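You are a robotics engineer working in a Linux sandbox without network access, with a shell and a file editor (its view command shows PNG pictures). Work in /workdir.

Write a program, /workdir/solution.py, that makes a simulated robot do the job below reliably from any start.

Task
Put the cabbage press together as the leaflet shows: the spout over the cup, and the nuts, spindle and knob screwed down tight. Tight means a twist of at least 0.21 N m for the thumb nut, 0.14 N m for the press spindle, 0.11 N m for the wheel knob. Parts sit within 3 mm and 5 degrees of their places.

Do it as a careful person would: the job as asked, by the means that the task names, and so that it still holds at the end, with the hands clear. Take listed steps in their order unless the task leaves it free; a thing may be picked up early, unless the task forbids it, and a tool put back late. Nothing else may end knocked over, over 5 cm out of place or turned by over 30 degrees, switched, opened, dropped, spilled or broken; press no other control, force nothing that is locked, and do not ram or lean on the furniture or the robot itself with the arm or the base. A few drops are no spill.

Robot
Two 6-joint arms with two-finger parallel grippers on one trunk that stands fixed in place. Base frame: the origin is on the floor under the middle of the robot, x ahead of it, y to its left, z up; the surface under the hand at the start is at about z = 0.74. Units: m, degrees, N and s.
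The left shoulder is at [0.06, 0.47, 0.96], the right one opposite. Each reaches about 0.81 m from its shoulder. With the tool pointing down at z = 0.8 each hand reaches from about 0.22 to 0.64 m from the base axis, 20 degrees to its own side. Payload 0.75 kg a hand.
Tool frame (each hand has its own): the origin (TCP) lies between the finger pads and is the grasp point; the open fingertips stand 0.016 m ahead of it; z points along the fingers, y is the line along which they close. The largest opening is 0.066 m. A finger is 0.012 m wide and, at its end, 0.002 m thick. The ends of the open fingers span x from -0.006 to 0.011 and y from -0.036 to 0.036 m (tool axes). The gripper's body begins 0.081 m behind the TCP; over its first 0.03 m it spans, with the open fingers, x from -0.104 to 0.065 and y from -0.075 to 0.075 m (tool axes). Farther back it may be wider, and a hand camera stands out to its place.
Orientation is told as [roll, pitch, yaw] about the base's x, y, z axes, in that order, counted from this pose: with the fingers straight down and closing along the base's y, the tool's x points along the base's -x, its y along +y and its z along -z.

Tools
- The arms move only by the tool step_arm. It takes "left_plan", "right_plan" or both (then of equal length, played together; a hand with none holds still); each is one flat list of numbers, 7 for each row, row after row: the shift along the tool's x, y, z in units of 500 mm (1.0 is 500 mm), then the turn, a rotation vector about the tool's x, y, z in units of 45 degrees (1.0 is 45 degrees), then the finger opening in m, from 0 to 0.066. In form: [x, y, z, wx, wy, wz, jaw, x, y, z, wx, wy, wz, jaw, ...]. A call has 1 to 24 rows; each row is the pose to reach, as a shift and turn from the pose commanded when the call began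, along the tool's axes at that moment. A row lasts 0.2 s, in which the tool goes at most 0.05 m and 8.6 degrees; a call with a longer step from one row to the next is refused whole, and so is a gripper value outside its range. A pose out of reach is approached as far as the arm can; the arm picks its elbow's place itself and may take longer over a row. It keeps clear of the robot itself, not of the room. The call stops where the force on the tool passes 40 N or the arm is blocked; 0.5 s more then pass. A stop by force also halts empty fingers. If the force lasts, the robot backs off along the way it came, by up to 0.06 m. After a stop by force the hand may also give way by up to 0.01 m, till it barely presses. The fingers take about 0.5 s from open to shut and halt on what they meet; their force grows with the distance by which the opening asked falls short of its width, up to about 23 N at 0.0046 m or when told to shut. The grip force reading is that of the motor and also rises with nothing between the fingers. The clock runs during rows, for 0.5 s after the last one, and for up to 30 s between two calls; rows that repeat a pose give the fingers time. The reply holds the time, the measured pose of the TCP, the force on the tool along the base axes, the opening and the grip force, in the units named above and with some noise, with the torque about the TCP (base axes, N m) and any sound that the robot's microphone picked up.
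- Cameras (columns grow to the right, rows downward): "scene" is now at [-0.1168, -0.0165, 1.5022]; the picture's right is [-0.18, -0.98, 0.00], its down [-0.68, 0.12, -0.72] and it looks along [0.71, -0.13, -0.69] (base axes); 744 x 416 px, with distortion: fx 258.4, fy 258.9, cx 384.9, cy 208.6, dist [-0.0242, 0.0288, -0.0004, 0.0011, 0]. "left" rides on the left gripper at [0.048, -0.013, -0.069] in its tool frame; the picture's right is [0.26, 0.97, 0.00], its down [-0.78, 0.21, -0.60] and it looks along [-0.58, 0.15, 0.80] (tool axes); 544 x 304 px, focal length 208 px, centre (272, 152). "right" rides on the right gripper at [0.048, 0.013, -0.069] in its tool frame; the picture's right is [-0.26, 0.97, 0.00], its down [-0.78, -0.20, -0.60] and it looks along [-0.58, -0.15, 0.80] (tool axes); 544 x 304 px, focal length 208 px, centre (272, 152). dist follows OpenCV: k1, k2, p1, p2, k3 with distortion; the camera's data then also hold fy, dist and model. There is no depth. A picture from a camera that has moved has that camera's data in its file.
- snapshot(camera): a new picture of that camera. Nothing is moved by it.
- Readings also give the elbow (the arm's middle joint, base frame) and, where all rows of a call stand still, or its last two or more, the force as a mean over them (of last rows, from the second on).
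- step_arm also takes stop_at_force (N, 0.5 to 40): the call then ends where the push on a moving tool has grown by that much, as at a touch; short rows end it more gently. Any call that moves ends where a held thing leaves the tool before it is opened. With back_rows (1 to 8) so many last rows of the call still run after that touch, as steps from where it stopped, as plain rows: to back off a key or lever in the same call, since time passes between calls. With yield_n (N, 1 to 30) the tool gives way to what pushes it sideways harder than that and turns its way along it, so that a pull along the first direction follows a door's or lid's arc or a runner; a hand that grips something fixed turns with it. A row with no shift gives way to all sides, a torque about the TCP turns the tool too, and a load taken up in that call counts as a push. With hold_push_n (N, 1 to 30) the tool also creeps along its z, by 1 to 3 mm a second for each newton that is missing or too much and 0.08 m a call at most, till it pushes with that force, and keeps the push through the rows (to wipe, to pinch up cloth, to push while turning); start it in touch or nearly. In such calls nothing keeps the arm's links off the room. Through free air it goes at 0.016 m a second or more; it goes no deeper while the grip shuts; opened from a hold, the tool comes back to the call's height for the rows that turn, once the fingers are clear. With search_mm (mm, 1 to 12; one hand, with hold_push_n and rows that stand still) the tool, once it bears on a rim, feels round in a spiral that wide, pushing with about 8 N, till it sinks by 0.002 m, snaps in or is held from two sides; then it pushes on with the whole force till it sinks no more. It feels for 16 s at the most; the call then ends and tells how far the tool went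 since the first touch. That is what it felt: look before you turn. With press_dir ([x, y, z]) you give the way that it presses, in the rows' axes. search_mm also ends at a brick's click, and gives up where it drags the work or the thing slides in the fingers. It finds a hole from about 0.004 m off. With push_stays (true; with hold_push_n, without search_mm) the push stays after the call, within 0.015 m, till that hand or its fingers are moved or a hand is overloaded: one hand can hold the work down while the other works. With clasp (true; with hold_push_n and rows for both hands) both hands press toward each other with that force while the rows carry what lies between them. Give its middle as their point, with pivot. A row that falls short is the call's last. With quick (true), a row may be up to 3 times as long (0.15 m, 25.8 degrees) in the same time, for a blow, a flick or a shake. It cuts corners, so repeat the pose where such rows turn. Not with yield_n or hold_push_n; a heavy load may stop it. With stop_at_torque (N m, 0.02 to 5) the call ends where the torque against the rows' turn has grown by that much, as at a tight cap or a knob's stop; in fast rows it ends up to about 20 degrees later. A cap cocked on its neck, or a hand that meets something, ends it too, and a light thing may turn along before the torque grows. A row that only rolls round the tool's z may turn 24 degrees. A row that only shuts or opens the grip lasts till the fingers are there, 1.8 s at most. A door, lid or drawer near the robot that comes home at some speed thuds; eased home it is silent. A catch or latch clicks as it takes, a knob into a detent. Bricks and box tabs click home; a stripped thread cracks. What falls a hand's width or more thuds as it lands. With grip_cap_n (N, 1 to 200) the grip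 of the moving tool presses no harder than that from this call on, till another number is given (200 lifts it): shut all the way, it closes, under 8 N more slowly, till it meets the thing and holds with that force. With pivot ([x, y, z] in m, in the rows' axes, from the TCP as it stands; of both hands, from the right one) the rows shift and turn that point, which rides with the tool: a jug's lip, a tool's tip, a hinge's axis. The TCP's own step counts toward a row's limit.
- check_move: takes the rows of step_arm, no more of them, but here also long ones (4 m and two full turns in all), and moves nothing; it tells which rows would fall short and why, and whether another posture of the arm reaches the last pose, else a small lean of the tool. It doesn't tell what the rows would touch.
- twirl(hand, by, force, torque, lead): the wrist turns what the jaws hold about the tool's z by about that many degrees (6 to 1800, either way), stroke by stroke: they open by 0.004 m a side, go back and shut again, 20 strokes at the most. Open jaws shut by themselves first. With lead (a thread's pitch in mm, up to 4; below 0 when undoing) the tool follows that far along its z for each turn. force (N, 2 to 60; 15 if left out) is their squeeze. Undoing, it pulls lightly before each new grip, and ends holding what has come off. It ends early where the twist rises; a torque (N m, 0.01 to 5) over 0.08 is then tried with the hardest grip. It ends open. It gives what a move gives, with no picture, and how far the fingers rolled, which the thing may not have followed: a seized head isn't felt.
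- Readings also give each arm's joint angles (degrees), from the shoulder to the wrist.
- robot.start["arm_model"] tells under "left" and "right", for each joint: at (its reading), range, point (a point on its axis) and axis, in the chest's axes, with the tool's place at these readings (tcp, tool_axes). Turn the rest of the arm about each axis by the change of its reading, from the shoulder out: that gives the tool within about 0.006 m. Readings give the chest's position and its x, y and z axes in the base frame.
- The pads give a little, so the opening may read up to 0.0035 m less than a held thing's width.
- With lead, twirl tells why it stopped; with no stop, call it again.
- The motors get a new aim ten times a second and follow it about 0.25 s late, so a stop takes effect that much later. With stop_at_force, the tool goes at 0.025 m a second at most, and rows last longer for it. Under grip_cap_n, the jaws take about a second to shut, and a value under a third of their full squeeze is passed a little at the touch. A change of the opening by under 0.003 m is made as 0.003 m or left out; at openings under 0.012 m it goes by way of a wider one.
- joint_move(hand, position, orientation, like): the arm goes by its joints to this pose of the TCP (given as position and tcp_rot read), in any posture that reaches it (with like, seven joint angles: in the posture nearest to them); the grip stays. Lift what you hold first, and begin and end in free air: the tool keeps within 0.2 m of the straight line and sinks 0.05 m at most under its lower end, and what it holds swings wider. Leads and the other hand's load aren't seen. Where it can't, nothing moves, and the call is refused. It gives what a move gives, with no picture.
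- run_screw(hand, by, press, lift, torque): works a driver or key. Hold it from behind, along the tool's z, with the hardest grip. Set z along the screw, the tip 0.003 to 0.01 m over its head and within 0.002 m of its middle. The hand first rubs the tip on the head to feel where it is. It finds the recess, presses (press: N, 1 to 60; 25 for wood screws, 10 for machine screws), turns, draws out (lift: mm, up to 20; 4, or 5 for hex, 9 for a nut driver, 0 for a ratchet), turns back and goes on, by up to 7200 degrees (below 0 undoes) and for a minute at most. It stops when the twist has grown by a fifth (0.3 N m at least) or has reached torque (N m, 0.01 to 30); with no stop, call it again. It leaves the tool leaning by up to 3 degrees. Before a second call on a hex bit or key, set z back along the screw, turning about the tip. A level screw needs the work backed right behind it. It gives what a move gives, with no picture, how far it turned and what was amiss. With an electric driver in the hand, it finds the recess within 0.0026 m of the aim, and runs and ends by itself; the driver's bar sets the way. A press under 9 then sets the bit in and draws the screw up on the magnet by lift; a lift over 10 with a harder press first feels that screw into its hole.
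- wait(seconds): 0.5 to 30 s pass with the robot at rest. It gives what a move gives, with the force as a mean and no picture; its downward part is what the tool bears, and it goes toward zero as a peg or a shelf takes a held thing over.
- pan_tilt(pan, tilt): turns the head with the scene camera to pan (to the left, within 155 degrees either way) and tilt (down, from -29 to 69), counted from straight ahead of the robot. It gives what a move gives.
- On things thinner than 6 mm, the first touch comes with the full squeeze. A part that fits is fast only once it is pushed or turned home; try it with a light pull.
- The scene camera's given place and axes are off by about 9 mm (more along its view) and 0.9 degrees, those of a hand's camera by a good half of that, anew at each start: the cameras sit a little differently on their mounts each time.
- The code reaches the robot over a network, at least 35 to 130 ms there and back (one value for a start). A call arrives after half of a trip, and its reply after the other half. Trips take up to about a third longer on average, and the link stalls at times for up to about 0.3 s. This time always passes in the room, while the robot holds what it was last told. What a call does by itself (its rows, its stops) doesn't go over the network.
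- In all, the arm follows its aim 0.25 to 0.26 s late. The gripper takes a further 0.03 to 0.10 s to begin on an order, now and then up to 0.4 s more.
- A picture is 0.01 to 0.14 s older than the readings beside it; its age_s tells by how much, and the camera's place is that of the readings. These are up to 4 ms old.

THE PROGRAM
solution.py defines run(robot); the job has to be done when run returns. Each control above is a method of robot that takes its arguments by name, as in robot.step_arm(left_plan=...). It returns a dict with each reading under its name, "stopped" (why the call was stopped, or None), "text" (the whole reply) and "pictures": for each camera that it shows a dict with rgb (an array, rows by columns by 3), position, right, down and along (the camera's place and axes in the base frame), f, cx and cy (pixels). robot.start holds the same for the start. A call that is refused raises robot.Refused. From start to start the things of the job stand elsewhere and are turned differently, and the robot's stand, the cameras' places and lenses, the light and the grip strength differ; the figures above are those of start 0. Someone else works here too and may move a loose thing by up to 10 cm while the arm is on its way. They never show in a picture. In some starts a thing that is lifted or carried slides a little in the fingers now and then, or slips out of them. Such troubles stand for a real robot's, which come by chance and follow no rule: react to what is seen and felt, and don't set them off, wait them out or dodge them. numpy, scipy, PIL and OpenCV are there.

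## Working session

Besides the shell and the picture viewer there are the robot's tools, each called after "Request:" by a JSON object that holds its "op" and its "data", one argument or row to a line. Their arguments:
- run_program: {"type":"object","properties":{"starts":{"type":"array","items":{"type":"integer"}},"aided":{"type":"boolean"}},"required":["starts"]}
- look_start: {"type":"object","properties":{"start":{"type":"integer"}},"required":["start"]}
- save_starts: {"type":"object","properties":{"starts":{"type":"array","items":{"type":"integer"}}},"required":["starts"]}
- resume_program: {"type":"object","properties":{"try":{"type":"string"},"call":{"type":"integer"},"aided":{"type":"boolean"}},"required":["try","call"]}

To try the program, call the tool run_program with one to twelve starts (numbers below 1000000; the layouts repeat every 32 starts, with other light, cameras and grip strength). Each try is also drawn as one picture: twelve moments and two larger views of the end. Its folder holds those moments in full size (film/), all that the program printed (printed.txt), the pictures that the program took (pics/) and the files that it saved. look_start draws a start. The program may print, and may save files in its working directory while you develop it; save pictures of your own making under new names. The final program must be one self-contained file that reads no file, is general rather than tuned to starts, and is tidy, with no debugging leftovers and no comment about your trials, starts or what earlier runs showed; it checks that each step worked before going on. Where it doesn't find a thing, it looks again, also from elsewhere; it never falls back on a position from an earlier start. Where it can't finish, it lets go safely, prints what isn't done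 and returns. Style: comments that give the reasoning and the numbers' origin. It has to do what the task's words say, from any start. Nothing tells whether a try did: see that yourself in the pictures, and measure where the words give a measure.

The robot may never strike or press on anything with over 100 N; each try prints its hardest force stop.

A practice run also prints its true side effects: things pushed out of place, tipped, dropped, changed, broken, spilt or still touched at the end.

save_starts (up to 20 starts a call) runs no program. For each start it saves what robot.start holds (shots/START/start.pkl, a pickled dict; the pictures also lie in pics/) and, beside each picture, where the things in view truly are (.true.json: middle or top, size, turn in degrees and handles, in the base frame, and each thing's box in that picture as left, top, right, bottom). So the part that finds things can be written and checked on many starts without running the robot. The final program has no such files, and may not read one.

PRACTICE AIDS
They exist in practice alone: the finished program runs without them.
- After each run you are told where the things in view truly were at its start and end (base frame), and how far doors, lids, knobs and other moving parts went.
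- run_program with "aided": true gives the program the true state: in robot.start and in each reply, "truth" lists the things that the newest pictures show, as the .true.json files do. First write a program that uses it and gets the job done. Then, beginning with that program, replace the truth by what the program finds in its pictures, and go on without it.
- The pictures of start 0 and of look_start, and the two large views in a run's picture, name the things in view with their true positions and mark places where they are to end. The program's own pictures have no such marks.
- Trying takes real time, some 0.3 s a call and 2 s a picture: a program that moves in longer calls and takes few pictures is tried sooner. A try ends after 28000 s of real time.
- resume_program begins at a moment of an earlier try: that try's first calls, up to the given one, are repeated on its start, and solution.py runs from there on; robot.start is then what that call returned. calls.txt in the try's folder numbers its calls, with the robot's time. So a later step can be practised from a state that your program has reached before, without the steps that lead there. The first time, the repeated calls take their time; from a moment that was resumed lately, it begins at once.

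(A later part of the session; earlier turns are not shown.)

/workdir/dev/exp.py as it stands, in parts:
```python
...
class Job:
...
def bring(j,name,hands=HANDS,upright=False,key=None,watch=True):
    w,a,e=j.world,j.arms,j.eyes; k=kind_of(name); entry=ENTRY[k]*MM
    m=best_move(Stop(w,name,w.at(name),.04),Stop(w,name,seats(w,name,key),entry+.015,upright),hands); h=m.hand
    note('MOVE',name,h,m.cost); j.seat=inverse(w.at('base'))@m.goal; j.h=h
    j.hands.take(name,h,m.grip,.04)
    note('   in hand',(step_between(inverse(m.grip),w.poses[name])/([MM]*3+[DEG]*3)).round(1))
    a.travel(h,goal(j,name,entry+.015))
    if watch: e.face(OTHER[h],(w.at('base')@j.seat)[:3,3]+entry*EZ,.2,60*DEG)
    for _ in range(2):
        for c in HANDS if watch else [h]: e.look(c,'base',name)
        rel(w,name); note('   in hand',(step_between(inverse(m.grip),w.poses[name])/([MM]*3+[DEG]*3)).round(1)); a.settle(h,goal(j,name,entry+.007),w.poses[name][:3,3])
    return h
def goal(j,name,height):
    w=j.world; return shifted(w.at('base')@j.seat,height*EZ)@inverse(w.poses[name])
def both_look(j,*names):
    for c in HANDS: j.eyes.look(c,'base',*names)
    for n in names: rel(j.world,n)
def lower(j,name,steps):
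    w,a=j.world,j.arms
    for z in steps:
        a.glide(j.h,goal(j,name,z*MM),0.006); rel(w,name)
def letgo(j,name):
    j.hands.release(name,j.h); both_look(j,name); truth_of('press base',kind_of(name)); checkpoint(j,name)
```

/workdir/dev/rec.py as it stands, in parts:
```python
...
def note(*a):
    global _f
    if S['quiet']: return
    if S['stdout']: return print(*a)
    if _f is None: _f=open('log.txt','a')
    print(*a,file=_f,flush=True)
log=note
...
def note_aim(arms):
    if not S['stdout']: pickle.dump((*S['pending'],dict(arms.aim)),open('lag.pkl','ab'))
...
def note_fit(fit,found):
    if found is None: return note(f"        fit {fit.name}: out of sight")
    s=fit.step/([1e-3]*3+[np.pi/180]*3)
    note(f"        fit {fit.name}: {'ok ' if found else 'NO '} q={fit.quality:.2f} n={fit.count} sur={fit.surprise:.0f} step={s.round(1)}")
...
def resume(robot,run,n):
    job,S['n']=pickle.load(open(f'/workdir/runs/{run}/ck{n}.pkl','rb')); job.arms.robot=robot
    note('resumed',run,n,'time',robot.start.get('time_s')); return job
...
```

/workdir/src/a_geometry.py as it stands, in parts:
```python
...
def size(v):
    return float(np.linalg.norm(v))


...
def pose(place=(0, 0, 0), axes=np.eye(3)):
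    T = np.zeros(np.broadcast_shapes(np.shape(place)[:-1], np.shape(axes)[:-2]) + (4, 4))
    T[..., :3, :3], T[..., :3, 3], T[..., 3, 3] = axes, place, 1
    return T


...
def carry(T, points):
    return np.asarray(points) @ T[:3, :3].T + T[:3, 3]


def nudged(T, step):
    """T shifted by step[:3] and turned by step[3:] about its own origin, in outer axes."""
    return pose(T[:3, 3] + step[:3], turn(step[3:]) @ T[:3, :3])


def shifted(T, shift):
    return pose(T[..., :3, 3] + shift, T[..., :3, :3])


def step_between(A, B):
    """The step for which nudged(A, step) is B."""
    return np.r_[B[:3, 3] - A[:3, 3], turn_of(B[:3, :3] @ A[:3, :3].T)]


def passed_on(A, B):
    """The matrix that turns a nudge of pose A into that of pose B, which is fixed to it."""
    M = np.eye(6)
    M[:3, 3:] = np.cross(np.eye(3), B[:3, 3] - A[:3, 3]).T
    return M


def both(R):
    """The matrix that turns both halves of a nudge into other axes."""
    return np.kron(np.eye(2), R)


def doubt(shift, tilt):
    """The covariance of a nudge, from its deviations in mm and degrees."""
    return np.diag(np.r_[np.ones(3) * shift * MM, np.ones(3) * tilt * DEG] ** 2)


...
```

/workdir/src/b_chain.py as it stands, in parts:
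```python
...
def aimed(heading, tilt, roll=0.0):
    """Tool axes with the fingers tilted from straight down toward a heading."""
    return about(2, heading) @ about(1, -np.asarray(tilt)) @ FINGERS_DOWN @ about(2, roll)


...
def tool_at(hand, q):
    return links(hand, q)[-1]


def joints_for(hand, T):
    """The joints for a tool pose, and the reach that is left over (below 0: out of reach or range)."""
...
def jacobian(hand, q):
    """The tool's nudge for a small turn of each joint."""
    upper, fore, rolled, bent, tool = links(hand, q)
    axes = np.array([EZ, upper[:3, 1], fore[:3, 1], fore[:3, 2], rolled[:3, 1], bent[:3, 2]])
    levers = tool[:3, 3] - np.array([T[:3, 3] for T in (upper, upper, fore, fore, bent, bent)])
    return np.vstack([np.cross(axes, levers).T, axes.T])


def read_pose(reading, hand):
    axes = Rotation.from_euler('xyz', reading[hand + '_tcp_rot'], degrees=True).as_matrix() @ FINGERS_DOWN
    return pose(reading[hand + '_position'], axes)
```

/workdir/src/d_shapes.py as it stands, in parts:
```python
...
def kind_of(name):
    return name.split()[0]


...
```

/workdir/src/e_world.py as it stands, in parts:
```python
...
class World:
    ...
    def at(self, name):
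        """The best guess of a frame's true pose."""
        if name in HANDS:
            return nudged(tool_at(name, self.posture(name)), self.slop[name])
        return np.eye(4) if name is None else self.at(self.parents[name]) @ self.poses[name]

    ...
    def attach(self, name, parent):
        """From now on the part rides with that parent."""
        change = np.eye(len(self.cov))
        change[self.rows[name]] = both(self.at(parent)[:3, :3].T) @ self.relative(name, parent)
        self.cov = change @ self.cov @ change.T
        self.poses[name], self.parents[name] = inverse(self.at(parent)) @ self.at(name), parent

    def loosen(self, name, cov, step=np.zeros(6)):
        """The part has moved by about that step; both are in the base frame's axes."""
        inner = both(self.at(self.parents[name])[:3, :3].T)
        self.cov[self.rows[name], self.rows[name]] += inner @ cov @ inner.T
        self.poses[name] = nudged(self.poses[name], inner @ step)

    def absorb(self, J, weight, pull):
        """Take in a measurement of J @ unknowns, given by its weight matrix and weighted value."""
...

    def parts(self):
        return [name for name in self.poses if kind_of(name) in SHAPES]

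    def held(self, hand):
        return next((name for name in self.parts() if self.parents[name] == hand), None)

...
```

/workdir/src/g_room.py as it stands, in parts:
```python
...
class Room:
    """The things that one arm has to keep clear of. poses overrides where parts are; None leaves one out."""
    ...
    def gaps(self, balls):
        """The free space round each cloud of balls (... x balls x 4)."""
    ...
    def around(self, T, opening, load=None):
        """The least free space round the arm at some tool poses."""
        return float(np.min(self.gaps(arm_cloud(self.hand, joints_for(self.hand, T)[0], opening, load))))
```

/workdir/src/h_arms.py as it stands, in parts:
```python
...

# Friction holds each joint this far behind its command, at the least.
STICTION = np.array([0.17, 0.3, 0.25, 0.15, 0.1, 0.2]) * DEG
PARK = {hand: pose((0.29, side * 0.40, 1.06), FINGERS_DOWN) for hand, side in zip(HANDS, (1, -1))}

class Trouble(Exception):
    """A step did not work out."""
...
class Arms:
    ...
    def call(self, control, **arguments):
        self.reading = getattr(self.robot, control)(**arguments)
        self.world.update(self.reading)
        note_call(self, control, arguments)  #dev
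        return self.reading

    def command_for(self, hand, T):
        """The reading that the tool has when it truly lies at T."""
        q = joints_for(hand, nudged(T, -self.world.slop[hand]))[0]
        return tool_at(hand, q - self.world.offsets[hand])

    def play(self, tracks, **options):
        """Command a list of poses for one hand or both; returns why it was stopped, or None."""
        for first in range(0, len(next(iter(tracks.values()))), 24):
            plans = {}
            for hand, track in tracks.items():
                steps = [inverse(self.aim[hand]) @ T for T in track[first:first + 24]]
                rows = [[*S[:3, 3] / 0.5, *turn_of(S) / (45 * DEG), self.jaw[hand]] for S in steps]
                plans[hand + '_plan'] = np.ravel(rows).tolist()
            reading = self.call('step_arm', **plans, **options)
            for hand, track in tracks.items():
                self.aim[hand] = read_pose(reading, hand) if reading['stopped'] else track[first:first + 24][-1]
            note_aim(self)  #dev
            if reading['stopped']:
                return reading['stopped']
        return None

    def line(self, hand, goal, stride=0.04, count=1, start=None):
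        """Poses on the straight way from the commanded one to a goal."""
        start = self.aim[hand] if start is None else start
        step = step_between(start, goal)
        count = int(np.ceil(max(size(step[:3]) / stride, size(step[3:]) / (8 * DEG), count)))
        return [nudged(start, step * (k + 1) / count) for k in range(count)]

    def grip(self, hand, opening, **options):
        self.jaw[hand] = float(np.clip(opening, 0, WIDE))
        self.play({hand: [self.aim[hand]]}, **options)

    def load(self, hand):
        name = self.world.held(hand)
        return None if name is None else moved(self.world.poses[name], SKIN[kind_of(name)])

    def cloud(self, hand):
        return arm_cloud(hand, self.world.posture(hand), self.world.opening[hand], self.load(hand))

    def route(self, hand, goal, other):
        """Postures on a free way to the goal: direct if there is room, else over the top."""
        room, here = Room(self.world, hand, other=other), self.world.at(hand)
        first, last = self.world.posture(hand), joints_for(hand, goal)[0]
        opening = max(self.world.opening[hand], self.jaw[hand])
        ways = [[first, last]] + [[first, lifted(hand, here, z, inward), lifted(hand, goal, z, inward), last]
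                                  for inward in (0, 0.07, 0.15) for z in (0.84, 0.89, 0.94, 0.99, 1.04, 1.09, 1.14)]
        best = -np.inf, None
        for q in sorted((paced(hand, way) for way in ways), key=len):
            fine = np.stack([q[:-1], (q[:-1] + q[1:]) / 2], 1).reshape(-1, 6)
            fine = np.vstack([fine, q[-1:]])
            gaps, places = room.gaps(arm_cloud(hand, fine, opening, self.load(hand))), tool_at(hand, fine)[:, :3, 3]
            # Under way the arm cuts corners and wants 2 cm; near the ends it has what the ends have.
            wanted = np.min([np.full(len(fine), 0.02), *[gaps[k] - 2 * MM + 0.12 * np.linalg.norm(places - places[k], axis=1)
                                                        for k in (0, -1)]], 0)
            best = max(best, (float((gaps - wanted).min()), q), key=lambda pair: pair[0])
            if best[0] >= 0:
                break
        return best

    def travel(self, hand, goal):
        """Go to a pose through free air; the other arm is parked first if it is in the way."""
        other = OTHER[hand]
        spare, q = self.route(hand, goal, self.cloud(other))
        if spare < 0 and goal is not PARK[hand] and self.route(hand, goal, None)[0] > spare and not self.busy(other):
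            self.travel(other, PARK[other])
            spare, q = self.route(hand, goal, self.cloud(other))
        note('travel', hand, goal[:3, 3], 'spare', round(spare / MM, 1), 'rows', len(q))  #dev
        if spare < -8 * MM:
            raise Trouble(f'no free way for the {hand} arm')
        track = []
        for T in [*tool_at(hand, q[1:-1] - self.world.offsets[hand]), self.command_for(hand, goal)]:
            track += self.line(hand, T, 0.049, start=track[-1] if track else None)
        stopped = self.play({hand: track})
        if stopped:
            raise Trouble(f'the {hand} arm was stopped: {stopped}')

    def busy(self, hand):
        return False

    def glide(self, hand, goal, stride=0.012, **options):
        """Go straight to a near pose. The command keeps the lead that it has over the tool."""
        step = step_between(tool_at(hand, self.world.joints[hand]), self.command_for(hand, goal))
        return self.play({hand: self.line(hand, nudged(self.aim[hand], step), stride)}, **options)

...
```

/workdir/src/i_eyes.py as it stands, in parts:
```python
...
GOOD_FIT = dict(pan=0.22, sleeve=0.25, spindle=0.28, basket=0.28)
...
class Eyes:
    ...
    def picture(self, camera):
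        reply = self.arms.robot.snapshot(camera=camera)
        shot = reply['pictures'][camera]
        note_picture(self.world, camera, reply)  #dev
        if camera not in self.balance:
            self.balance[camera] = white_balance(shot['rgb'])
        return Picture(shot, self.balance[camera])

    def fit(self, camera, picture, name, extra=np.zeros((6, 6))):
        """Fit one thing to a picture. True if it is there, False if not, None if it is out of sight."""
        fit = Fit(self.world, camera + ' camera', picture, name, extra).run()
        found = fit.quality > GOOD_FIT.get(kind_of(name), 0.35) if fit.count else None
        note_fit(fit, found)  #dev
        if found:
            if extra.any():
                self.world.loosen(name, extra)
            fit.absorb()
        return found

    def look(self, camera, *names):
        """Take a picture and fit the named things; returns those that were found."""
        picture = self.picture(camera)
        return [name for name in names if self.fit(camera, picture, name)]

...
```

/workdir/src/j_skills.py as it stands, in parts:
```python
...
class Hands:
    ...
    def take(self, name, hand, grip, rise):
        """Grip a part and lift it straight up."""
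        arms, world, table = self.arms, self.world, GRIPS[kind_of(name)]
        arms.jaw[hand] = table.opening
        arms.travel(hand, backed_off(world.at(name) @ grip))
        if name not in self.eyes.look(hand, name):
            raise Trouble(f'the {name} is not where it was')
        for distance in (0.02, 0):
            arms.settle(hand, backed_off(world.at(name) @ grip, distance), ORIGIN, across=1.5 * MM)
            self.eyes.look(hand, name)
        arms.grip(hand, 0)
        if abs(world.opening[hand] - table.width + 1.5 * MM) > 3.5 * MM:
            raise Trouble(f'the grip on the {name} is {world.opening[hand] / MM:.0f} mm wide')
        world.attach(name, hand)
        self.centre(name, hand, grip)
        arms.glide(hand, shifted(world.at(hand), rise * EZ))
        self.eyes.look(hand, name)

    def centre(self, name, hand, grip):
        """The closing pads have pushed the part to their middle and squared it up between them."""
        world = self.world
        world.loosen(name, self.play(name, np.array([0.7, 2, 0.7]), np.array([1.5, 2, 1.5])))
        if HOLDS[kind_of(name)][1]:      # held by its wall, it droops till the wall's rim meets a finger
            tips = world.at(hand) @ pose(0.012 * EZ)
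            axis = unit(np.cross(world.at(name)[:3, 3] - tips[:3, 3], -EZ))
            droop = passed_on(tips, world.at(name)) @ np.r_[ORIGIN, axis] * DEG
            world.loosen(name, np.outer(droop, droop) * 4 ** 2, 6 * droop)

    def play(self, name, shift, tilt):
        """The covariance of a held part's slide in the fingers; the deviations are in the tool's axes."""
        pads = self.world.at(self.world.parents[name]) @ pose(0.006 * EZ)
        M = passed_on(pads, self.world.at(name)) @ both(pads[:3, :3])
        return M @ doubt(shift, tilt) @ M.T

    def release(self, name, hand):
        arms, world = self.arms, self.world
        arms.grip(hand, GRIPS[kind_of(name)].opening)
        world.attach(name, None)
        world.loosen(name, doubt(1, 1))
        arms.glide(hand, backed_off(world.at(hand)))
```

```bash
cd /workdir; python - <<'E'
def sub(f,a,b):
    s=open(f).read(); assert a in s,(f,a); open(f,'w').write(s.replace(a,b,1))
f='src/h_arms.py'
sub(f,'''# Friction holds each joint this far behind its command, at the least.
STICTION = np.array([0.17, 0.3, 0.25, 0.15, 0.1, 0.2]) * DEG
''','''# Friction and weight hold each joint this far behind its command, as its angle grows and as it falls.
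LAG_RISING = np.array([0.2, 0.25, 0.35, 0.2, 0.15, 0.3]) * DEG
LAG_FALLING = np.array([0.2, 1.0, 0.4, 0.2, 0.15, 0.3]) * DEG
''')
sub(f,'''            for hand, track in tracks.items():
                self.aim[hand] = read_pose(reading, hand) if reading['stopped'] else track[first:first + 24][-1]
            note_aim(self)  #dev
            if reading['stopped']:
                return reading['stopped']''','''            stopped = reading['stopped'] or ('out of reach' if 'out of reach' in reading['text'] else None)
            for hand, track in tracks.items():
                self.aim[hand] = read_pose(reading, hand) if stopped else track[first:first + 24][-1]
            note_aim(self)  #dev
            if stopped:
                return stopped''')
sub(f,'''            wanted = np.min([np.full(len(fine), 0.02), *[gaps[k] - 2 * MM + 0.12 * np.linalg.norm(places - places[k], axis=1)
                                                        for k in (0, -1)]], 0)
''','''            away = [np.linalg.norm(places - places[k], axis=1) for k in (0, -1)]
            wanted = np.minimum(np.minimum(gaps[0] + 0.15 * away[0], max(gaps[-1], 0) + 0.15 * away[1]) - 2 * MM, 0.02)
''')
sub(f,'''        other = OTHER[hand]
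        spare, q = self.route(hand, goal, self.cloud(other))
        if spare < 0 and goal is not PARK[hand] and self.route(hand, goal, None)[0] > spare and not self.busy(other):
            self.travel(other, PARK[other])
            spare, q = self.route(hand, goal, self.cloud(other))
''','''        other = OTHER[hand]
        spare, q = self.route(hand, goal, self.cloud(other))
        if goal is not PARK[hand] and not self.world.held(other):
            near = Room(self.world, hand, dict.fromkeys(self.world.parts()), self.cloud(other), floor=False)
            if near.around(goal, self.jaw[hand], self.load(hand)) < 0.03 or spare < min(self.route(hand, goal, None)[0], 0):
                self.travel(other, PARK[other])
                spare, q = self.route(hand, goal, self.cloud(other))
''')
sub(f,'''    def busy(self, hand):
        return False

''','')
s=open(f).read(); i=s.index('    def glide(')
s=s[:i]+'''    def lead(self, hand, change):
        """How far the joints' commands must lie ahead of them for that change."""
        lead = joints_for(hand, self.aim[hand])[0] - self.world.joints[hand]
        needed = np.where(change > 0, np.clip(lead, LAG_RISING, 2 * LAG_RISING + 2 * change),
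                          np.clip(lead, -2 * LAG_FALLING + 2 * change, -LAG_FALLING))
        return np.where(np.abs(change) > 0.08 * DEG, needed, lead)

    def glide(self, hand, goal, stride=0.012, **options):
        """Go straight to a near pose."""
        q, end = self.world.joints[hand], joints_for(hand, self.command_for(hand, goal))[0]
        lead = self.lead(hand, end - q)
        return self.play({hand: self.line(hand, tool_at(hand, end + lead), stride, start=tool_at(hand, q + lead))}, **options)

    def settle(self, hand, goal, point, across=0.6 * MM, upward=2 * MM, tries=6):
        """Work against the joints' friction till a point of the tool lies where the goal pose has it."""
        for attempt in range(tries + 1):
            tool, q = self.world.at(hand), self.world.joints[hand]
            miss, turned = carry(goal, point) - carry(tool, point), size(step_between(tool, goal)[3:])
            rough = abs(miss[2]) > upward or size(miss[:2]) > 3 * MM or turned > 1.5 * DEG
            note('   settle', hand, (miss / MM).round(1), round(turned / DEG, 1))  #dev
            if attempt == tries or not rough and size(miss[:2]) < across:
                return miss
            if rough:
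                stopped = self.glide(hand, goal)
            else:                        # waist and wrist pitch stick least, so they do the last millimetres
                J = (passed_on(tool, pose(carry(tool, point))) @ jacobian(hand, q))[:2] * [1, 0, 0, 0, 1, 0]
                change = J.T @ np.linalg.solve(J @ J.T + 0.03 ** 2 * np.eye(2), miss[:2])
                stopped = self.play({hand: [tool_at(hand, q + change + self.lead(hand, change))]})
            if stopped:
                raise Trouble(f'the {hand} hand was stopped: {stopped}')
'''
open(f,'w').write(s)
sub(f,"nudged(start, step * (k + 1) / count) for k in range(count)]","nudged(start, step * (k + 1) / count) for k in range(count)]")
sub(f,"size(step[3:]) / (8 * DEG), count)","size(step[3:]) / (7 * DEG), count)")
f='src/i_eyes.py'
s=open(f).read(); i=s.index('    def fit(self'); k=s.index('    def look(')
s=s[:i]+'''    def fit(self, camera, picture, name):
        """Fit one thing to a picture. True if it is there, False if not, None if it is out of sight.

        A part may have slid in the fingers or been pushed, so a poor fit is tried again with more leeway.
        """
        world, good = self.world, GOOD_FIT.get(kind_of(name), 0.35)
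        fit, leeway = Fit(world, camera + ' camera', picture, name).run(), None
        if name not in HANDS and fit.quality < good + 0.15:
            wide = Fit(world, camera + ' camera', picture, name, world.leeway(name)).run()
            if wide.quality > max(fit.quality + 0.08, good) and wide.count > 0.7 * fit.count:
                note_fit(fit, False)  #dev
                fit, leeway = wide, world.leeway(name)
        found = fit.quality > good if fit.count else None
        note_fit(fit, found)  #dev
        if found:
            if leeway is not None:
                world.loosen(name, leeway)
            fit.absorb()
        return found

'''+s[k:]
open(f,'w').write(s)
sub('src/e_world.py','''    def parts(self):''','''    def play(self, name, shift, tilt):
        """The covariance of a held part's slide in the fingers; the deviations are in the tool's axes."""
        pads = self.at(self.parents[name]) @ pose(0.008 * EZ)
        M = passed_on(pads, self.at(name)) @ both(pads[:3, :3])
        return M @ doubt(np.array(shift), np.array(tilt)) @ M.T

    def leeway(self, name):
        """How far a part may have got unnoticed."""
        if self.parents[name] in HANDS:
            return self.play(name, (3, 1, 3), (6, 6, 3))
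        return doubt(np.array([5, 5, 0.3]), np.array([0.2, 0.2, 4]))

    def parts(self):''')
f='src/j_skills.py'
s=open(f).read(); i=s.index('    def centre('); k=s.index('    def release(')
s=s[:i]+s[k:]
s=s.replace("        self.centre(name, hand, grip)\n","        world.loosen(name, world.play(name, (0.7, 2, 0.7), (1.5, 2, 1.5)))\n")
open(f,'w').write(s)
sub('dev/exp.py',"""    a.travel(h,goal(j,name,entry+.015))
""","""    a.travel(h,goal(j,name,entry+.025)); w.loosen(name,w.play(name,(.3,.1,.3),(.7,.7,.3)))
""")
sub('dev/exp.py',"entry+.015,upright","entry+.025,upright")
sub('dev/exp.py',"    for _ in range(2):","    for up in (.015,.006):")
sub('dev/exp.py',"entry+.007","entry+up")
E
cat > solution.py <<'E'
import sys; sys.path.insert(0,'/workdir/dev')
from exp import *
def run(robot):
    j=resume(robot,'014_start7',58)
    for name,steps in (('pan',(3,0,-3)),('basket',(3,0,-3)),('plunger',(50,30,5,0,-3))):
        bring(j,name); lower(j,name,steps); both_look(j,name); letgo(j,name)
E
cat > dev/lg.sh <<'E'
#!/bin/bash
# lg.sh RUN [from-pattern] : short log
f=$(ls -d /workdir/runs/$1*/log.txt | head -1)
awk -v p="${2:-.}" '$0~p{f=1} f' $f | grep -vE "${3:-^ +settle|fit base: ok|picture|^travel}" | sed -E 's/ +/ /g; s/t=[0-9.]+ //; s/ w=[0-9.]+\/0\.[0-9]//' | cut -c1-${4:-170}
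E
chmod +x dev/lg.sh
```

```text
(no output)
```

Request:
{"op": "resume_program", "data": {
  "try": "014_start7",
  "call": 58,
  "aided": true
}}

```text
start 7: the program crashed; ended at 195 s after 87 calls; force stops 0; side effects: none; picture: runs/017_start7/film.png
truly, at the start (base frame, m): juice cup middle [0.356, 0.288, 0.753], turned 63.0 degrees; juice pan middle [0.335, 0.474, 0.755], turned -17.0 degrees; slatted press basket middle [0.497, 0.325, 0.771], turned 174.0 degrees; press plunger middle [0.276, -0.071, 0.772], turned -90.0 degrees; column sleeve middle [0.506, -0.073, 0.812], turned -83.0 degrees; column sleeve middle [0.513, -0.128, 0.812], turned -83.0 degrees; cross beam middle [0.367, -0.142, 0.748], turned -93.0 degrees; hand wheel middle [0.269, -0.186, 0.747], turned -107.0 degrees; thumb nut middle [0.559, 0.132, 0.747], turned 41.0 degrees; thumb nut middle [0.244, 0.024, 0.747], turned -93.0 degrees; press spindle middle [0.593, -0.195, 0.753], turned 23.0 degrees; wheel knob middle [0.266, 0.339, 0.751], turned 47.0 degrees; press base middle [0.419, 0.11, 0.823], turned -90.0 degrees; peg board middle [0.514, -0.133, 0.758], turned -83.0 degrees; press leaflet middle [0.706, 0.134, 0.873], turned -91.0 degrees; red dip pot middle [0.52, 0.57, 0.762], turned -90.0 degrees
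truly, at the end (base frame, m): juice cup middle [0.368, 0.11, 0.767], turned 45.0 degrees; juice pan middle [0.435, 0.11, 0.795], turned -90.0 degrees; slatted press basket middle [0.446, 0.109, 0.821], turned 92.0 degrees; press plunger middle [0.276, -0.071, 0.772], turned -90.0 degrees; column sleeve middle [0.506, -0.073, 0.812], turned -83.0 degrees; column sleeve middle [0.513, -0.128, 0.812], turned -83.0 degrees; cross beam middle [0.367, -0.142, 0.748], turned -93.0 degrees; hand wheel middle [0.269, -0.186, 0.747], turned -107.0 degrees; thumb nut middle [0.244, 0.024, 0.747], turned -93.0 degrees; press spindle middle [0.593, -0.195, 0.753], turned 23.0 degrees; wheel knob middle [0.266, 0.339, 0.751], turned 47.0 degrees; press base middle [0.419, 0.11, 0.823], turned -90.0 degrees; peg board middle [0.514, -0.133, 0.758], turned -83.0 degrees
Traceback (most recent call last):
  File "solution.py", line 6, in run
    bring(j,name); lower(j,name,steps); both_look(j,name); letgo(j,name)
    ~~~~~^^^^^^^^
  File "/workdir/dev/exp.py", line 35, in bring
    j.hands.take(name,h,m.grip,.04)
    ~~~~~~~~~~~~^^^^^^^^^^^^^^^^^^^
  File "/workdir/src/j_skills.py", line 20, in take
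    raise Trouble(f'the {name} is not where it was')
h_arms.Trouble: the plunger is not where it was
```

```bash
cd /workdir; dev/lg.sh 017 . 'fit base: ok|picture|^travel|^ +#.*n=1 p' | head -150
```

```text
resumed 014_start7 58 time 81.3
MOVE pan left 0.5933935922157514
 #59 L n=18 p=[339.6 540.7 805.4] F=[-5.7, -1.0, 2.3] 
 fit pan: ok q=0.38 n=117 sur=7 step=[-0.4 -3.3 0.2 -0.1 -0. -0.1]
 settle left [ 1.3 0.3 -18.5] 0.8
 #61 L n=2 p=[342.4 539.6 785.8] F=[1.5, 0.7, 3.6] 
 settle left [-0.7 2.4 1.1] 0.4
 settle left [0.9 3. 1.8] 0.5
 settle left [-0.1 0.4 -0.8] 0.5
 fit pan: ok q=0.45 n=97 sur=2 step=[-0.3 -0.3 0.2 -0.2 -0.1 -0. ]
 settle left [ -0.5 0.1 -20.7] 0.4
 #65 L n=2 p=[342.3 538.8 768.3] F=[-1.9, 0.3, 14.0] 
 settle left [-0.6 3. -1.4] 0.5
 settle left [-0.7 2.7 -1.3] 0.3
 settle left [-0.8 2.6 -1.3] 0.4
 settle left [-0.9 2. -1.2] 0.1
 settle left [-1.1 1.7 -1.2] 0.5
 settle left [-1. 1.6 -1.2] 0.7
 fit pan: ok q=0.34 n=88 sur=4 step=[-0. 0.6 0.2 -0.3 0. 0. ]
 #73 L n=4 p=[340.5 546.8 807.2] F=[-0.3, -1.8, -8.2] w=1.3/33.3 
 fit pan: ok q=0.48 n=82 sur=5 step=[ 3.6 0.6 -0.1 -0.8 -1.6 2.3]
 in hand [-2.4 0.6 1.3 0.6 -2.3 -1.8]
 #75 L n=22 p=[506.1 124.4 844.1] F=[0.9, 0.4, 1.8] w=1.3/32.7 
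 #76 R n=4 p=[343.2 78.7 900.1] F=[-4.9, -14.7, -0.3] 
 fit base: out of sight
 fit pan: NO q=0.22 n=85 sur=1 step=[-0.2 0.4 -0.4 0.6 0. -0.1]
 fit pan: ok q=0.31 n=85 sur=1 step=[-0.7 0.4 -1.5 1. 1.3 -0. ]
 fit pan: ok q=0.32 n=228 sur=10 step=[ 0.8 1.1 2.2 0.5 -1.5 1.8]
 REL pan [ 2.4 0.9 74.5] yaw -178.1 lean [-0.1 -1.4] sd [0.6 0.3 0.3 0.3 0.3 0.4]
 in hand [-1.5 0.5 1.8 0.3 -1. -3.6]
 settle left [ -2.4 -0.9 -12.5] 2.3
 #79 L n=2 p=[502.6 122.7 826.7] F=[7.5, -8.4, -1.3] w=1.3/32.8 
 settle left [1.7 0.4 4.3] 0.3
 settle left [ 0. -0.7 0.4] 0.5
 settle left [-1. -0.3 -1.7] 0.4
 settle left [ 0.8 -1.8 -1.9] 0.8
 settle left [ 1.2 -0.6 -2.3] 0.8
 settle left [-0.9 2.1 -2. ] 0.2
 fit base: out of sight
 fit pan: ok q=0.30 n=84 sur=0 step=[-0. -0. -0.1 -0.2 0. 0. ]
 fit pan: ok q=0.44 n=250 sur=5 step=[-0.2 0.8 -0.3 -0.1 -0.5 -0.1]
 REL pan [ 0.8 -1.5 63.9] yaw 179.8 lean [-0.4 0.3] sd [0.4 0.3 0.3 0.2 0.2 0.3]
 in hand [-1.4 0.5 1.7 0.1 -1.2 -3.6]
 settle left [ -0.8 1.5 -10.9] 0.5
 settle left [ 1.9 -1.7 6.4] 0.5
 settle left [ 2.3 -1.4 3.5] 0.8
 settle left [-0.5 0.6 1. ] 0.2
 settle left [ 0.4 -1. 0.3] 0.6
 settle left [ 0.8 -1.8 0. ] 0.7
 settle left [-0.9 -0.1 -1.2] 0.3
 #93 L n=2 p=[505.4 121.9 811. ] F=[0.8, -0.1, 3.5] w=1.3/32.9 
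 REL pan [ 1.1 -1.1 42.1] yaw 179.9 lean [-0. -0.] sd [0.5 0.5 0.5 0.2 0.3 0.3]
 REL pan [ 0.6 -0.3 38.4] yaw 179.9 lean [-0. -0.] sd [0.5 0.5 0.5 0.2 0.3 0.3]
 REL pan [ 0.7 -0.4 38.3] yaw 179.9 lean [-0. 0.] sd [0.5 0.5 0.5 0.2 0.3 0.3]
 fit base: out of sight
 fit pan: ok q=0.27 n=84 sur=3 step=[ 0.1 0.3 -0.2 -0.1 0.1 -0. ]
 fit pan: ok q=0.48 n=252 sur=3 step=[ 0.1 0.3 0.7 -0.1 0.1 -0.3]
 REL pan [ 0.8 -0.1 39. ] yaw 179.7 lean [0. 0.1] sd [0.4 0.2 0.3 0.2 0.2 0.3]
 #99 L n=4 p=[505.1 121. 844.8] F=[1.4, -0.3, -4.7] 
 fit pan: ok q=0.41 n=115 sur=3 step=[-1.6 -0.1 0.8 -0.5 0. 0. ]
 fit pan: ok q=0.52 n=264 sur=3 step=[-0.3 0.3 -0.1 0.8 0.1 -0.6]
 REL pan [ 0.4 -0.1 39.5] yaw 179.5 lean [-0.1 0.3] sd [0.3 0.2 0.2 0.3 0.3 0.3]
 TRUTH juice pan [0.435, 0.11, 0.795] yaw -90.0 tilt 0 [0.78, 0.81] 
 TRUTH press base [0.419, 0.11, 0.823] yaw -90.0 tilt 0 [0.74, 0.907] 
==== pan after call 101 cpu=7
MOVE basket left 0.16427519096578452
 #102 L n=24 p=[507.3 274.5 855.9] F=[1.4, -0.7, 2.5] 
 fit basket: ok q=0.42 n=204 sur=5 step=[ 0.2 0.3 1.4 0.3 -0.2 -0. ]
 settle left [ -1.7 5. -22.5] 0.8
 #105 L n=2 p=[505.1 279.4 810.7] F=[-0.5, 0.2, 2.4] 
 settle left [0.9 0.3 1.3] 0.3
 fit basket: ok q=0.39 n=201 sur=3 step=[ 0.1 -0.1 0.6 0. -0.3 -0. ]
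 settle left [ 0.9 0.2 -18.2] 0.3
 #107 L n=2 p=[506.1 279.9 792.6] F=[-0.2, 0.5, 2.9] 
 settle left [ 0. -0.2 -0.6] 0.2
 fit basket: ok q=0.39 n=197 sur=1 step=[ 0.2 0.2 0.2 -0. -0.2 -0. ]
 #110 L n=4 p=[504.5 281.3 829.1] F=[0.5, 0.2, -5.4] w=4.2/33.2 
 fit basket: ok q=0.43 n=142 sur=5 step=[-3. 0.8 0. 0. -0.3 2.7]
 in hand [ 2.7 0.1 -0.4 0.2 -0.3 -2.1]
 #112 R n=16 p=[ 291.6 -398.9 1059.9] F=[6.0, 2.7, 3.0] 
 #113 L n=24 p=[416. 113.4 988.7] F=[-10.0, 10.3, -5.1] w=4.2/32.7 
 #114 L n=5 p=[406.4 98.1 875.5] F=[0.4, -0.6, 2.3] w=4.2/33.2 
 #115 R n=24 p=[ 389.3 -133.1 949.4] F=[-3.3, -6.7, 1.4] 
 #116 R n=8 p=[349.3 29. 890. ] F=[-4.9, -9.6, 1.4] 
 fit basket: ok q=0.36 n=142 sur=0 step=[-0.1 -0.1 -0.1 -0.1 0.1 -0. ]
 fit base: NO q=0.30 n=203 sur=4 step=[-1.5 -0.9 -1. -0.3 0.6 -0. ]
 fit basket: ok q=0.41 n=127 sur=8 step=[-1. 0.3 -1. -0.5 0.8 0.2]
 REL basket [ 2.6 2.8 81.1] yaw 90.8 lean [0.3 0.2] sd [0.7 0.7 0.3 0.3 0.3 1.8]
 in hand [ 2.5 -0.2 -0.3 0.7 -0.6 -2.2]
 settle left [ -2.6 -2.8 -12.1] 0.9
 #119 L n=2 p=[404.1 96.6 859.8] F=[0.8, -1.1, 2.3] w=4.2/33.5 
 settle left [-1.7 -0.8 0.2] 0.4
 settle left [ 1. -2. 1.8] 0.6
 settle left [ 1.4 -0.8 2.7] 0.7
 settle left [ 1.4 -0.6 2.7] 0.5
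 settle left [-0.3 0.5 2.2] 0.1
 settle left [ 2.3 -2.6 -0.6] 0.6
 fit basket: ok q=0.36 n=142 sur=1 step=[ 0.1 0. 0. 0.2 -0.2 -0. ]
 fit basket: ok q=0.48 n=126 sur=1 step=[-0.1 0.1 0.2 -0.2 -0.1 0. ]
 REL basket [-3. 1.7 70.1] yaw 90.0 lean [ 0.4 -0.2] sd [0.3 0.4 0.3 0.2 0.2 1.7]
 in hand [ 2.6 -0.1 -0.3 0.6 -0.5 -2.2]
 settle left [ 3. -1.7 -10.1] 0.4
 settle left [ 1. -3. 3.2] 1.0
 settle left [-1.6 0.2 3.4] 0.3
 settle left [ 0.8 -1. 1.1] 0.4
 settle left [ 1.2 -1.4 1. ] 0.5
 settle left [-0.4 0.8 1.1] 0.2
 settle left [ 2. -0.5 1.3] 0.5
 #133 L n=2 p=[403.2 97.6 841.3] F=[0.5, -0.2, 2.1] w=4.2/33.3 
 REL basket [-0.4 1.3 50. ] yaw 90.1 lean [ 0.2 -0.3] sd [0.5 0.6 0.5 0.3 0.3 1.7]
 REL basket [ 0.3 0.7 49.7] yaw 90.1 lean [ 0. -0.1] sd [0.5 0.6 0.5 0.3 0.3 1.7]
 REL basket [ 1.5 0.5 49.8] yaw 90.2 lean [-0.3 -0. ] sd [0.5 0.6 0.5 0.3 0.3 1.7]
 fit basket: ok q=0.36 n=123 sur=0 step=[-0. -0. -0.1 0.1 -0. -0. ]
 fit basket: ok q=0.45 n=112 sur=1 step=[ 0.1 -0.3 -0.3 0.1 0.1 -0. ]
 REL basket [ 1.3 -0.2 49.7] yaw 90.1 lean [-0.2 0. ] sd [0.3 0.4 0.3 0.2 0.2 1.7]
 #139 L n=4 p=[403.9 96.5 871.2] F=[-0.6, -0.3, -5.5] 
 fit basket: ok q=0.32 n=174 sur=31 step=[ 1.1 0.3 5.8 0.5 -0.7 0. ]
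 fit basket: NO q=0.27 n=138 sur=1 step=[-0.2 0.2 0.3 -0.2 0.1 0. ]
 REL basket [ 2.7 -0.2 48. ] yaw 90.0 lean [-0.9 -0.5] sd [0.4 0.4 0.4 0.4 0.4 2. ]
 TRUTH slatted press basket [0.446, 0.109, 0.821] yaw 92.0 tilt 0 [0.79, 0.852] 
 TRUTH press base [0.419, 0.11, 0.823] yaw -90.0 tilt 0 [0.74, 0.907] 
==== basket after call 141 cpu=16
MOVE plunger left 0.19844938615265206
 #142 R n=24 p=[ 327.5 -395.8 1032.7] F=[4.7, 4.1, 2.8] 
 #143 R n=8 p=[ 283.4 -400.7 1055.8] F=[-5.9, -1.2, -4.3] 
 #144 L n=9 p=[283.7 -67.1 842.9] F=[1.6, -1.4, 2.4] 
 fit plunger: NO q=0.31 n=132 sur=10 step=[ 0.7 1.1 -1.8 0. -0. -0. ]
```

```bash
cd /workdir; python - <<'E'
def sub(f,a,b):
    s=open(f).read(); assert a in s,(f,a); open(f,'w').write(s.replace(a,b,1))
sub('src/j_skills.py','''        arms.grip(hand, GRIPS[kind_of(name)].opening)
        world.attach(name, None)
''','''        world.attach(name, None)
        arms.grip(hand, GRIPS[kind_of(name)].opening)
''')
E
cat > solution.py <<'E'
import sys; sys.path.insert(0,'/workdir/dev')
from exp import *
def run(robot):
    j=Job(robot); w,a=j.world,j.arms; S['quiet']=True; out=[]
    for h in HANDS:
        a.play({h:a.line(h,shifted(a.aim[h],max(1.06-a.aim[h][2,3],0)*EZ))}); a.play({h:a.line(h,PARK[h])})
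    T=dict(left=pose((0.50,0.16,0.96),aimed(-35*DEG,0)),right=pose((0.50,-0.16,0.96),aimed(35*DEG,0)))
    for h in HANDS: a.travel(h,T[h])
    q={h:joints_for(h,T[h])[0] for h in HANDS}
    def rec(tag): out.append((tag,{h:(joints_for(h,a.aim[h])[0],a.reading[h+'_joint angles'],read_pose(a.reading,h),a.reading[h+'_ft_force']) for h in HANDS}))
    rec('start')
    for _ in range(3): a.call('wait',seconds=0.5); rec('wait')
    for k in (4,0,3,2,1):
        for d in [.2]*5+[-.2]*7+[.6,.6,-.6,-.6]:
            tr={}
            for h in HANDS:
                e=np.eye(6)[k]*d*DEG*(2 if k in(1,2) else 1); n=1 if h=='left' else 4
                tr[h]=[tool_at(h,q[h]+e*min((i+1)/n,1)) for i in range(4)]; q[h]=q[h]+e
            a.play(tr); rec(f'j{k+1} {d}')
    pickle.dump(out,open('out.pkl','wb'))
E
```

```text
(no output)
```

Request:
{"op": "run_program", "data": {
  "starts": [7],
  "aided": true
}}

```text
start 7: the program ran to its end; ended at 133 s after 89 calls; force stops 0; side effects: none; picture: runs/018_start7/film.png
truly, at the start (base frame, m): juice cup middle [0.356, 0.288, 0.753], turned 63.0 degrees; juice pan middle [0.335, 0.474, 0.755], turned -17.0 degrees; slatted press basket middle [0.497, 0.325, 0.771], turned 174.0 degrees; press plunger middle [0.276, -0.071, 0.772], turned -90.0 degrees; column sleeve middle [0.506, -0.073, 0.812], turned -83.0 degrees; column sleeve middle [0.513, -0.128, 0.812], turned -83.0 degrees; cross beam middle [0.367, -0.142, 0.748], turned -93.0 degrees; hand wheel middle [0.269, -0.186, 0.747], turned -107.0 degrees; thumb nut middle [0.559, 0.132, 0.747], turned 41.0 degrees; thumb nut middle [0.244, 0.024, 0.747], turned -93.0 degrees; press spindle middle [0.593, -0.195, 0.753], turned 23.0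 degrees; wheel knob middle [0.266, 0.339, 0.751], turned 47.0 degrees; press base middle [0.419, 0.11, 0.823], turned -90.0 degrees; peg board middle [0.514, -0.133, 0.758], turned -83.0 degrees; press leaflet middle [0.706, 0.134, 0.873], turned -91.0 degrees; red dip pot middle [0.52, 0.57, 0.762], turned -90.0 degrees
truly, at the end (base frame, m): juice cup middle [0.356, 0.288, 0.753], turned 63.0 degrees; juice pan middle [0.335, 0.474, 0.755], turned -17.0 degrees; slatted press basket middle [0.497, 0.325, 0.771], turned 174.0 degrees; press plunger middle [0.276, -0.071, 0.772], turned -90.0 degrees; column sleeve middle [0.506, -0.073, 0.812], turned -83.0 degrees; column sleeve middle [0.513, -0.128, 0.812], turned -83.0 degrees; cross beam middle [0.367, -0.142, 0.748], turned -93.0 degrees; hand wheel middle [0.269, -0.186, 0.747], turned -107.0 degrees; thumb nut middle [0.559, 0.132, 0.747], turned 41.0 degrees; thumb nut middle [0.244, 0.024, 0.747], turned -93.0 degrees; press spindle middle [0.593, -0.195, 0.753], turned 23.0 degrees; wheel knob middle [0.266, 0.339, 0.751], turned 47.0 degrees; peg board middle [0.514, -0.133, 0.758], turned -83.0 degrees; press base middle [0.419, 0.11, 0.823], turned -90.0 degrees; press leaflet middle [0.706, 0.134, 0.873], turned -91.0 degrees
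```

```bash
cd /workdir; python - <<'E'
import sys,pickle; sys.path[:0]=['/workdir/dev','/workdir/src']
from rec import *
from i_eyes import *
out=pickle.load(open('runs/018_start7/out.pkl','rb'))
f=lambda v:' '.join(f'{x:4.0f}' for x in v)
for tag,d in out:
    s=f'{tag:8}'
    for h in HANDS:
        c,ja,T,F=d[h]; q=joints_for(h,T)[0]; ja=np.array(ja)[[0,1,3,4,5,6]]*[-1,1,1,-1,1,1]
        s+=' | '+f((c-q)/DEG*100)+'  ja'+f(((q/DEG)-ja)[[1,2,4]]*100)
    print(s)
E
```

```text
start    |  -29   -9   39   20  -50   42  ja  -3    9   -7 |   40   37  -48  -70   -9   -2  ja  -9   16  -17
wait     |  -28  -15   46   20  -51   33  ja   3    3   -6 |   40   18  -17  -70  -21   -2  ja   0    5   -6
wait     |  -27  -17   49   20  -52   34  ja   5   -1   -4 |   39   16  -12  -70  -24   -3  ja  -8   10   -2
wait     |  -27  -21   57   20  -56   34  ja  -1    2   -1 |   39   22  -21  -70  -11   -3  ja -14   20  -15
j5 0.2   |  -26  -12   40   20  -28   35  ja -11   19  -18 |   38   21  -18  -70    8   -4  ja -13   16  -14
j5 0.2   |  -24  -22   55   20  -12   36  ja  -0    4   -4 |   37   19  -17  -70   28   -5  ja -11   15  -15
j5 0.2   |  -21  -44   86    1  -72   39  ja   2    2   -4 |   35    2   17  -60  -29    2  ja   6   -9    2
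j5 0.2   |  -20  -46   87    1  -52   40  ja   4    1   -5 |   33   13   -4  -60   32    1  ja  -5    3   -8
j5 0.2   |  -19  -51   93    1  -52   31  ja   9  -14    5 |   33   -0   19  -50  -18    1  ja   8  -10    2
j5 -0.2  |  -18  -50   91    1  -71   33  ja   8   -3    5 |   32   -2   24  -50  -42   -0  ja  10  -15    5
j5 -0.2  |  -17  -42   76   -9  -34   33  ja   0    3  -13 |   32   -6   32  -50  -65   -1  ja   4  -13    9
j5 -0.2  |  -16  -39   67   -9  -48   33  ja  -3   12  -19 |   33    1   11  -30  -22    2  ja  -3    7   -4
j5 -0.2  |  -19  -50   87   10  -66   32  ja  -2   -8   -0 |   31   -2   19  -30  -47    0  ja   0   -1    1
j5 -0.2  |  -18  -52   88   10  -86   23  ja   0  -10   -1 |   29   -5    2  -40   24   -2  ja  13  -13   -0
j5 -0.2  |  -18  -42   69   -0  -46   22  ja -10   10  -10 |   30   -7    1  -40  -14   -1  ja   5   -2   -3
j5 -0.2  |  -14  -43   68   10  -55   16  ja  -9   10  -12 |   28  -13   13  -40  -50   -3  ja  11  -15    4
j5 0.6   |  -14  -43   65   10   -3   16  ja  -9   13  -14 |   28   -6   -8  -40   44   -3  ja   4  -13   -1
j5 0.6   |  -15  -45   33    1  -19   15  ja  -8   15  -17 |   23   -5  -11  -40   16    1  ja   3   -1  -12
j5 -0.6  |  -16  -54   45    0  -11   14  ja   2    3   -5 |   25   -7   10  -50  -13    4  ja   5   -1   -3
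j5 -0.6  |  -16  -53   38   -0   -5   14  ja   1  -10   -1 |   27   -9   18  -60  -49    5  ja  -3    1   -8
j1 0.2   |    4  -53   34   -0   -1   14  ja   1   -6    5 |   35    1    2  -30   17   -6  ja  -3    6  -13
j1 0.2   |   24  -55   38   -0  -23   14  ja   3   -9    6 |   22   -2    4  -30    8    1  ja   0    4   -5
j1 0.2   |   18  -39   11   10  -32   18  ja -13   18  -15 |   31    0   -1  -40   21   -0  ja  -2   -1   -7
j1 0.2   |   20  -44   28   10  -44   10  ja  -8   10  -13 |   40    5  -18  -40   32   -0  ja  -8   16  -19
j1 0.2   |   21  -45   26   10  -41    2  ja  -7   13  -16 |   46    1   -4  -40   23   -5  ja  -3    3  -10
j1 -0.2  |    1  -44   23   10  -30    1  ja  -8   15  -17 |   24   -5    5  -40   20   -6  ja   3  -16    3
j1 -0.2  |  -19  -48   31   10  -33    1  ja  -4    7  -13 |    7   -7    4  -50   23   -4  ja   4  -15    1
j1 -0.2  |  -31  -57   49    0  -42    9  ja   5  -11   -4 |  -13   -4   -1  -50   25    6  ja   2  -11   -1
j1 -0.2  |  -27  -47   29   -0  -12    3  ja  -5   10  -14 |  -19    2   -3  -40   20   10  ja  -5   11  -17
j1 -0.2  |  -21  -60   55   10  -35    9  ja   8  -16    8 |  -19    3  -34  -40   51   10  ja  -5   13  -18
j1 -0.2  |  -35  -43   22   10  -29    6  ja  -9   17  -18 |  -21   -4  -22  -40   36    9  ja   1    1   -2
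j1 -0.2  |  -22  -53   39   -0  -25    8  ja   1   -0  -11 |  -10    3  -36  -60   43    9  ja  -5   14  -19
j1 0.6   |   17  -49   32   10  -23    7  ja  -4    7  -13 |   41   -5  -18  -50   -7    0  ja   3   -3    0
j1 0.6   |   24  -54   48   10  -33    4  ja   2   -9   -3 |   32   -8    1  -40  -43   11  ja   6   -3   -3
j1 -0.6  |  -27  -55   62   10  -37    3  ja   3   -4    1 |  -14  -12    6  -50   -4    5  ja  10   -7   -2
j1 -0.6  |  -29  -51   57   10  -66   11  ja  -1   12  -20 |  -13   -7   -2  -50   -2    6  ja  -5   10  -15
j4 0.2   |  -28  -53   62   20  -60   12  ja   1   16  -17 |   -7  -16   15  -30  -19    2  ja   4   -7    3
j4 0.2   |  -25  -45   48   40  -43    5  ja -17   31  -23 |   -3  -16   17  -20  -21    5  ja   4   -9   -5
j4 0.2   |  -24  -47   53   60  -47    6  ja -16   25  -20 |   -7   -7    7  -60  -19    1  ja  -5   12   -7
j4 0.2   |  -23  -47   55   30  -29   -4  ja -15   23  -18 |   -7   -9   12  -40  -22   -0  ja  -3    7   -4
j4 0.2   |  -21  -69   92   10  -64   -4  ja   7  -14   -2 |   -5  -13   18  -20  -25    2  ja   0    1   -1
j4 -0.2  |  -19  -68   91  -10  -63   -2  ja   6  -13   -3 |   -6  -14   23  -40  -28    1  ja   2    5    2
j4 -0.2  |  -19  -73  100  -20  -67   -2  ja  10  -11    1 |   -5   -9   13  -60  -14    2  ja -13   16  -12
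j4 -0.2  |  -20  -66   88  -40  -62   -3  ja   4    0   -4 |   -4  -17   30  -70  -43    3  ja  -5    8   -4
j4 -0.2  |  -18  -62   87  -10  -85    1  ja   0    1  -11 |    1  -16   27  -90  -32    8  ja  -6   11  -15
j4 -0.2  |  -17  -62   90  -30  -88    2  ja  -0    9   -8 |   -0  -12   12  -40   20    9  ja  -0    7  -17
j4 -0.2  |  -15  -66   63  -20  -17    5  ja   4   -5    1 |   -0  -12   10  -60   22    9  ja -10    9  -19
j4 -0.2  |  -17  -61   52  -30  -11    3  ja  -1    6   -5 |    3  -12  -14  -70   25   12  ja -10   12  -12
j4 0.6   |  -15  -58   43  -10  -15    5  ja  -4   16  -21 |    2  -16   -6  -20   12   12  ja  -6    5   -8
j4 0.6   |  -14  -61   51   50  -40    5  ja  -1    7   -7 |    2  -24   12  -40   -8    9  ja   2  -13    1
j4 -0.6  |  -15  -57   47  -10  -50    5  ja  -5   12  -16 |    4  -16    1  -80  -15   12  ja  -7    8   -1
j4 -0.6  |  -10  -67   65    0  -38   11  ja   5   -6    1 |    4  -16    3  -60    4   14  ja  -6    6  -10
j3 0.2   |  -13  -58   64   10  -36    8  ja  -4   15  -11 |    3  -22   36  -50  -34   13  ja   0   -8   -2
j3 0.2   |  -13  -67   97   10  -50    8  ja   5   -9    4 |    7  -11   26  -50   14   17  ja  -2   12  -11
j3 0.2   |  -15  -59   58   10  -18    6  ja  -3   11   -8 |    8   -5    3  -40    2   18  ja  -7   15  -19
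j3 0.2   |  -15  -59   93   10  -24    6  ja  -3    6  -12 |    7  -15   20  -60   -5   17  ja   3   -1   -2
j3 0.2   |  -12  -56   64   -9  -47    9  ja  -6   15   -9 |    5  -10   37  -40  -17   15  ja  -2    1    1
j3 -0.2  |  -11  -57   26   -9    1    9  ja  -5    2   -7 |    5  -15    3  -50    2   15  ja   3   -5   -9
j3 -0.2  |  -11  -55   33   -9  -49   10  ja  -8   15  -18 |    7  -15  -17  -60   -9   17  ja   3    5   -8
j3 -0.2  |  -11  -66   27   -9  -61   10  ja   4    1   -5 |    8  -16  -12  -50  -22   17  ja  -6    0   -4
j3 -0.2  |   -8  -54  -15    0   10   13  ja  -8   14  -16 |    5  -18  -31  -50   39   15  ja   6   -0   -5
j3 -0.2  |   -7  -65    1    0  -35   14  ja   3   -2   -1 |    7  -27  -38  -50  -25   17  ja   5  -13    9
j3 -0.2  |   -7  -59   53   -0  -43   14  ja  -3   16  -13 |   11  -26  -58  -60   -6   20  ja   4   -4  -10
j3 -0.2  |   -6  -60   16   -0   -6   15  ja  -2    3  -11 |    9  -25  -28  -60   13   19  ja   3   -3    1
j3 0.6   |   -8  -65   83   10  -49   13  ja   3   -5   -8 |    8   -7  -14  -40   41   18  ja  -5   22  -17
j3 0.6   |   -9  -58   35   11  -27   13  ja  -4    3    1 |    9   -8  -22  -60   39    9  ja  -4    0  -16
j3 -0.6  |   -8  -50  -58    1  -12   13  ja -12   16  -15 |    9  -15  -36  -50  -19    8  ja  -7    4   -8
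j3 -0.6  |  -11  -60   29   -0  -59   11  ja  -3   10   -7 |    9  -22  -50  -50  -18    9  ja  -0    9   -9
j2 0.2   |  -10  -21   31   -0  -10   11  ja  -1    8   -7 |    9   17  -46  -50   19    9  ja   1    4   -6
j2 0.2   |   -7   17  -14   -0   28   14  ja   1    3   -4 |   10   49  -53  -40   14   10  ja  -1   11  -10
j2 0.2   |   -5  -10   20    0  -50   16  ja   8  -12    4 |    9   76  -49  -60   33    9  ja  -8    7   -9
j2 0.2   |   -7   12   12    0  -34   14  ja  -5   -4   -2 |   11   40  -28  -50  -12   10  ja   8   -4   -4
j2 0.2   |  -10   -9   18   11  -38   11  ja  -3    1   -8 |   10   19  -29  -50  -20   10  ja  -1   -3    4
j2 -0.2  |  -11  -51   22    1  -40   10  ja  -1    7   -6 |   12  -22   -7  -60  -12   12  ja  -1    5   -5
j2 -0.2  |   -6  -91   25   -9  -34   15  ja  -1    3   -2 |   12  -63   -2  -40  -15   12  ja  11   -9   -2
j2 -0.2  |   -9 -123   13   10    0   12  ja   1    6   -7 |   14  -91  -21  -50    3   14  ja  -1   10  -19
j2 -0.2  |   -8 -126   29    0  -12   13  ja   4  -10    6 |   14 -111   -2  -50    4   14  ja   9   -9   10
j2 -0.2  |   -4 -158   23  -10  -55   17  ja  -4    5   -1 |   12 -110   -4  -50    4   11  ja   8   -8   10
j2 -0.2  |   -3 -149   25  -10  -25   18  ja   7    4  -11 |   11 -101  -35  -50   16   11  ja -11   13  -22
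j2 -0.2  |   -1  -88  -49  -11   47   19  ja  -4    7   -4 |   12 -115   -2  -50  -13   12  ja   3   -9    7
j2 0.6   |   -4   35  -55  -11   30   17  ja  -7   13   -6 |   11   11  -22  -40    1   11  ja   7   -9    2
j2 0.6   |   -9   35  -37  -10    3   12  ja   3    6    1 |   12   81  -66  -40   45   12  ja  -3   14  -11
j2 -0.6  |   -7  -88  -26  -10  -25   14  ja   6   -5   -1 |   12  -43  -64  -50   47   12  ja   1   12  -13
j2 -0.6  |   -3 -105  -17   -0    2   17  ja  -7   16  -18 |   11 -106  -43  -50   -1   11  ja   4   -9    5
```

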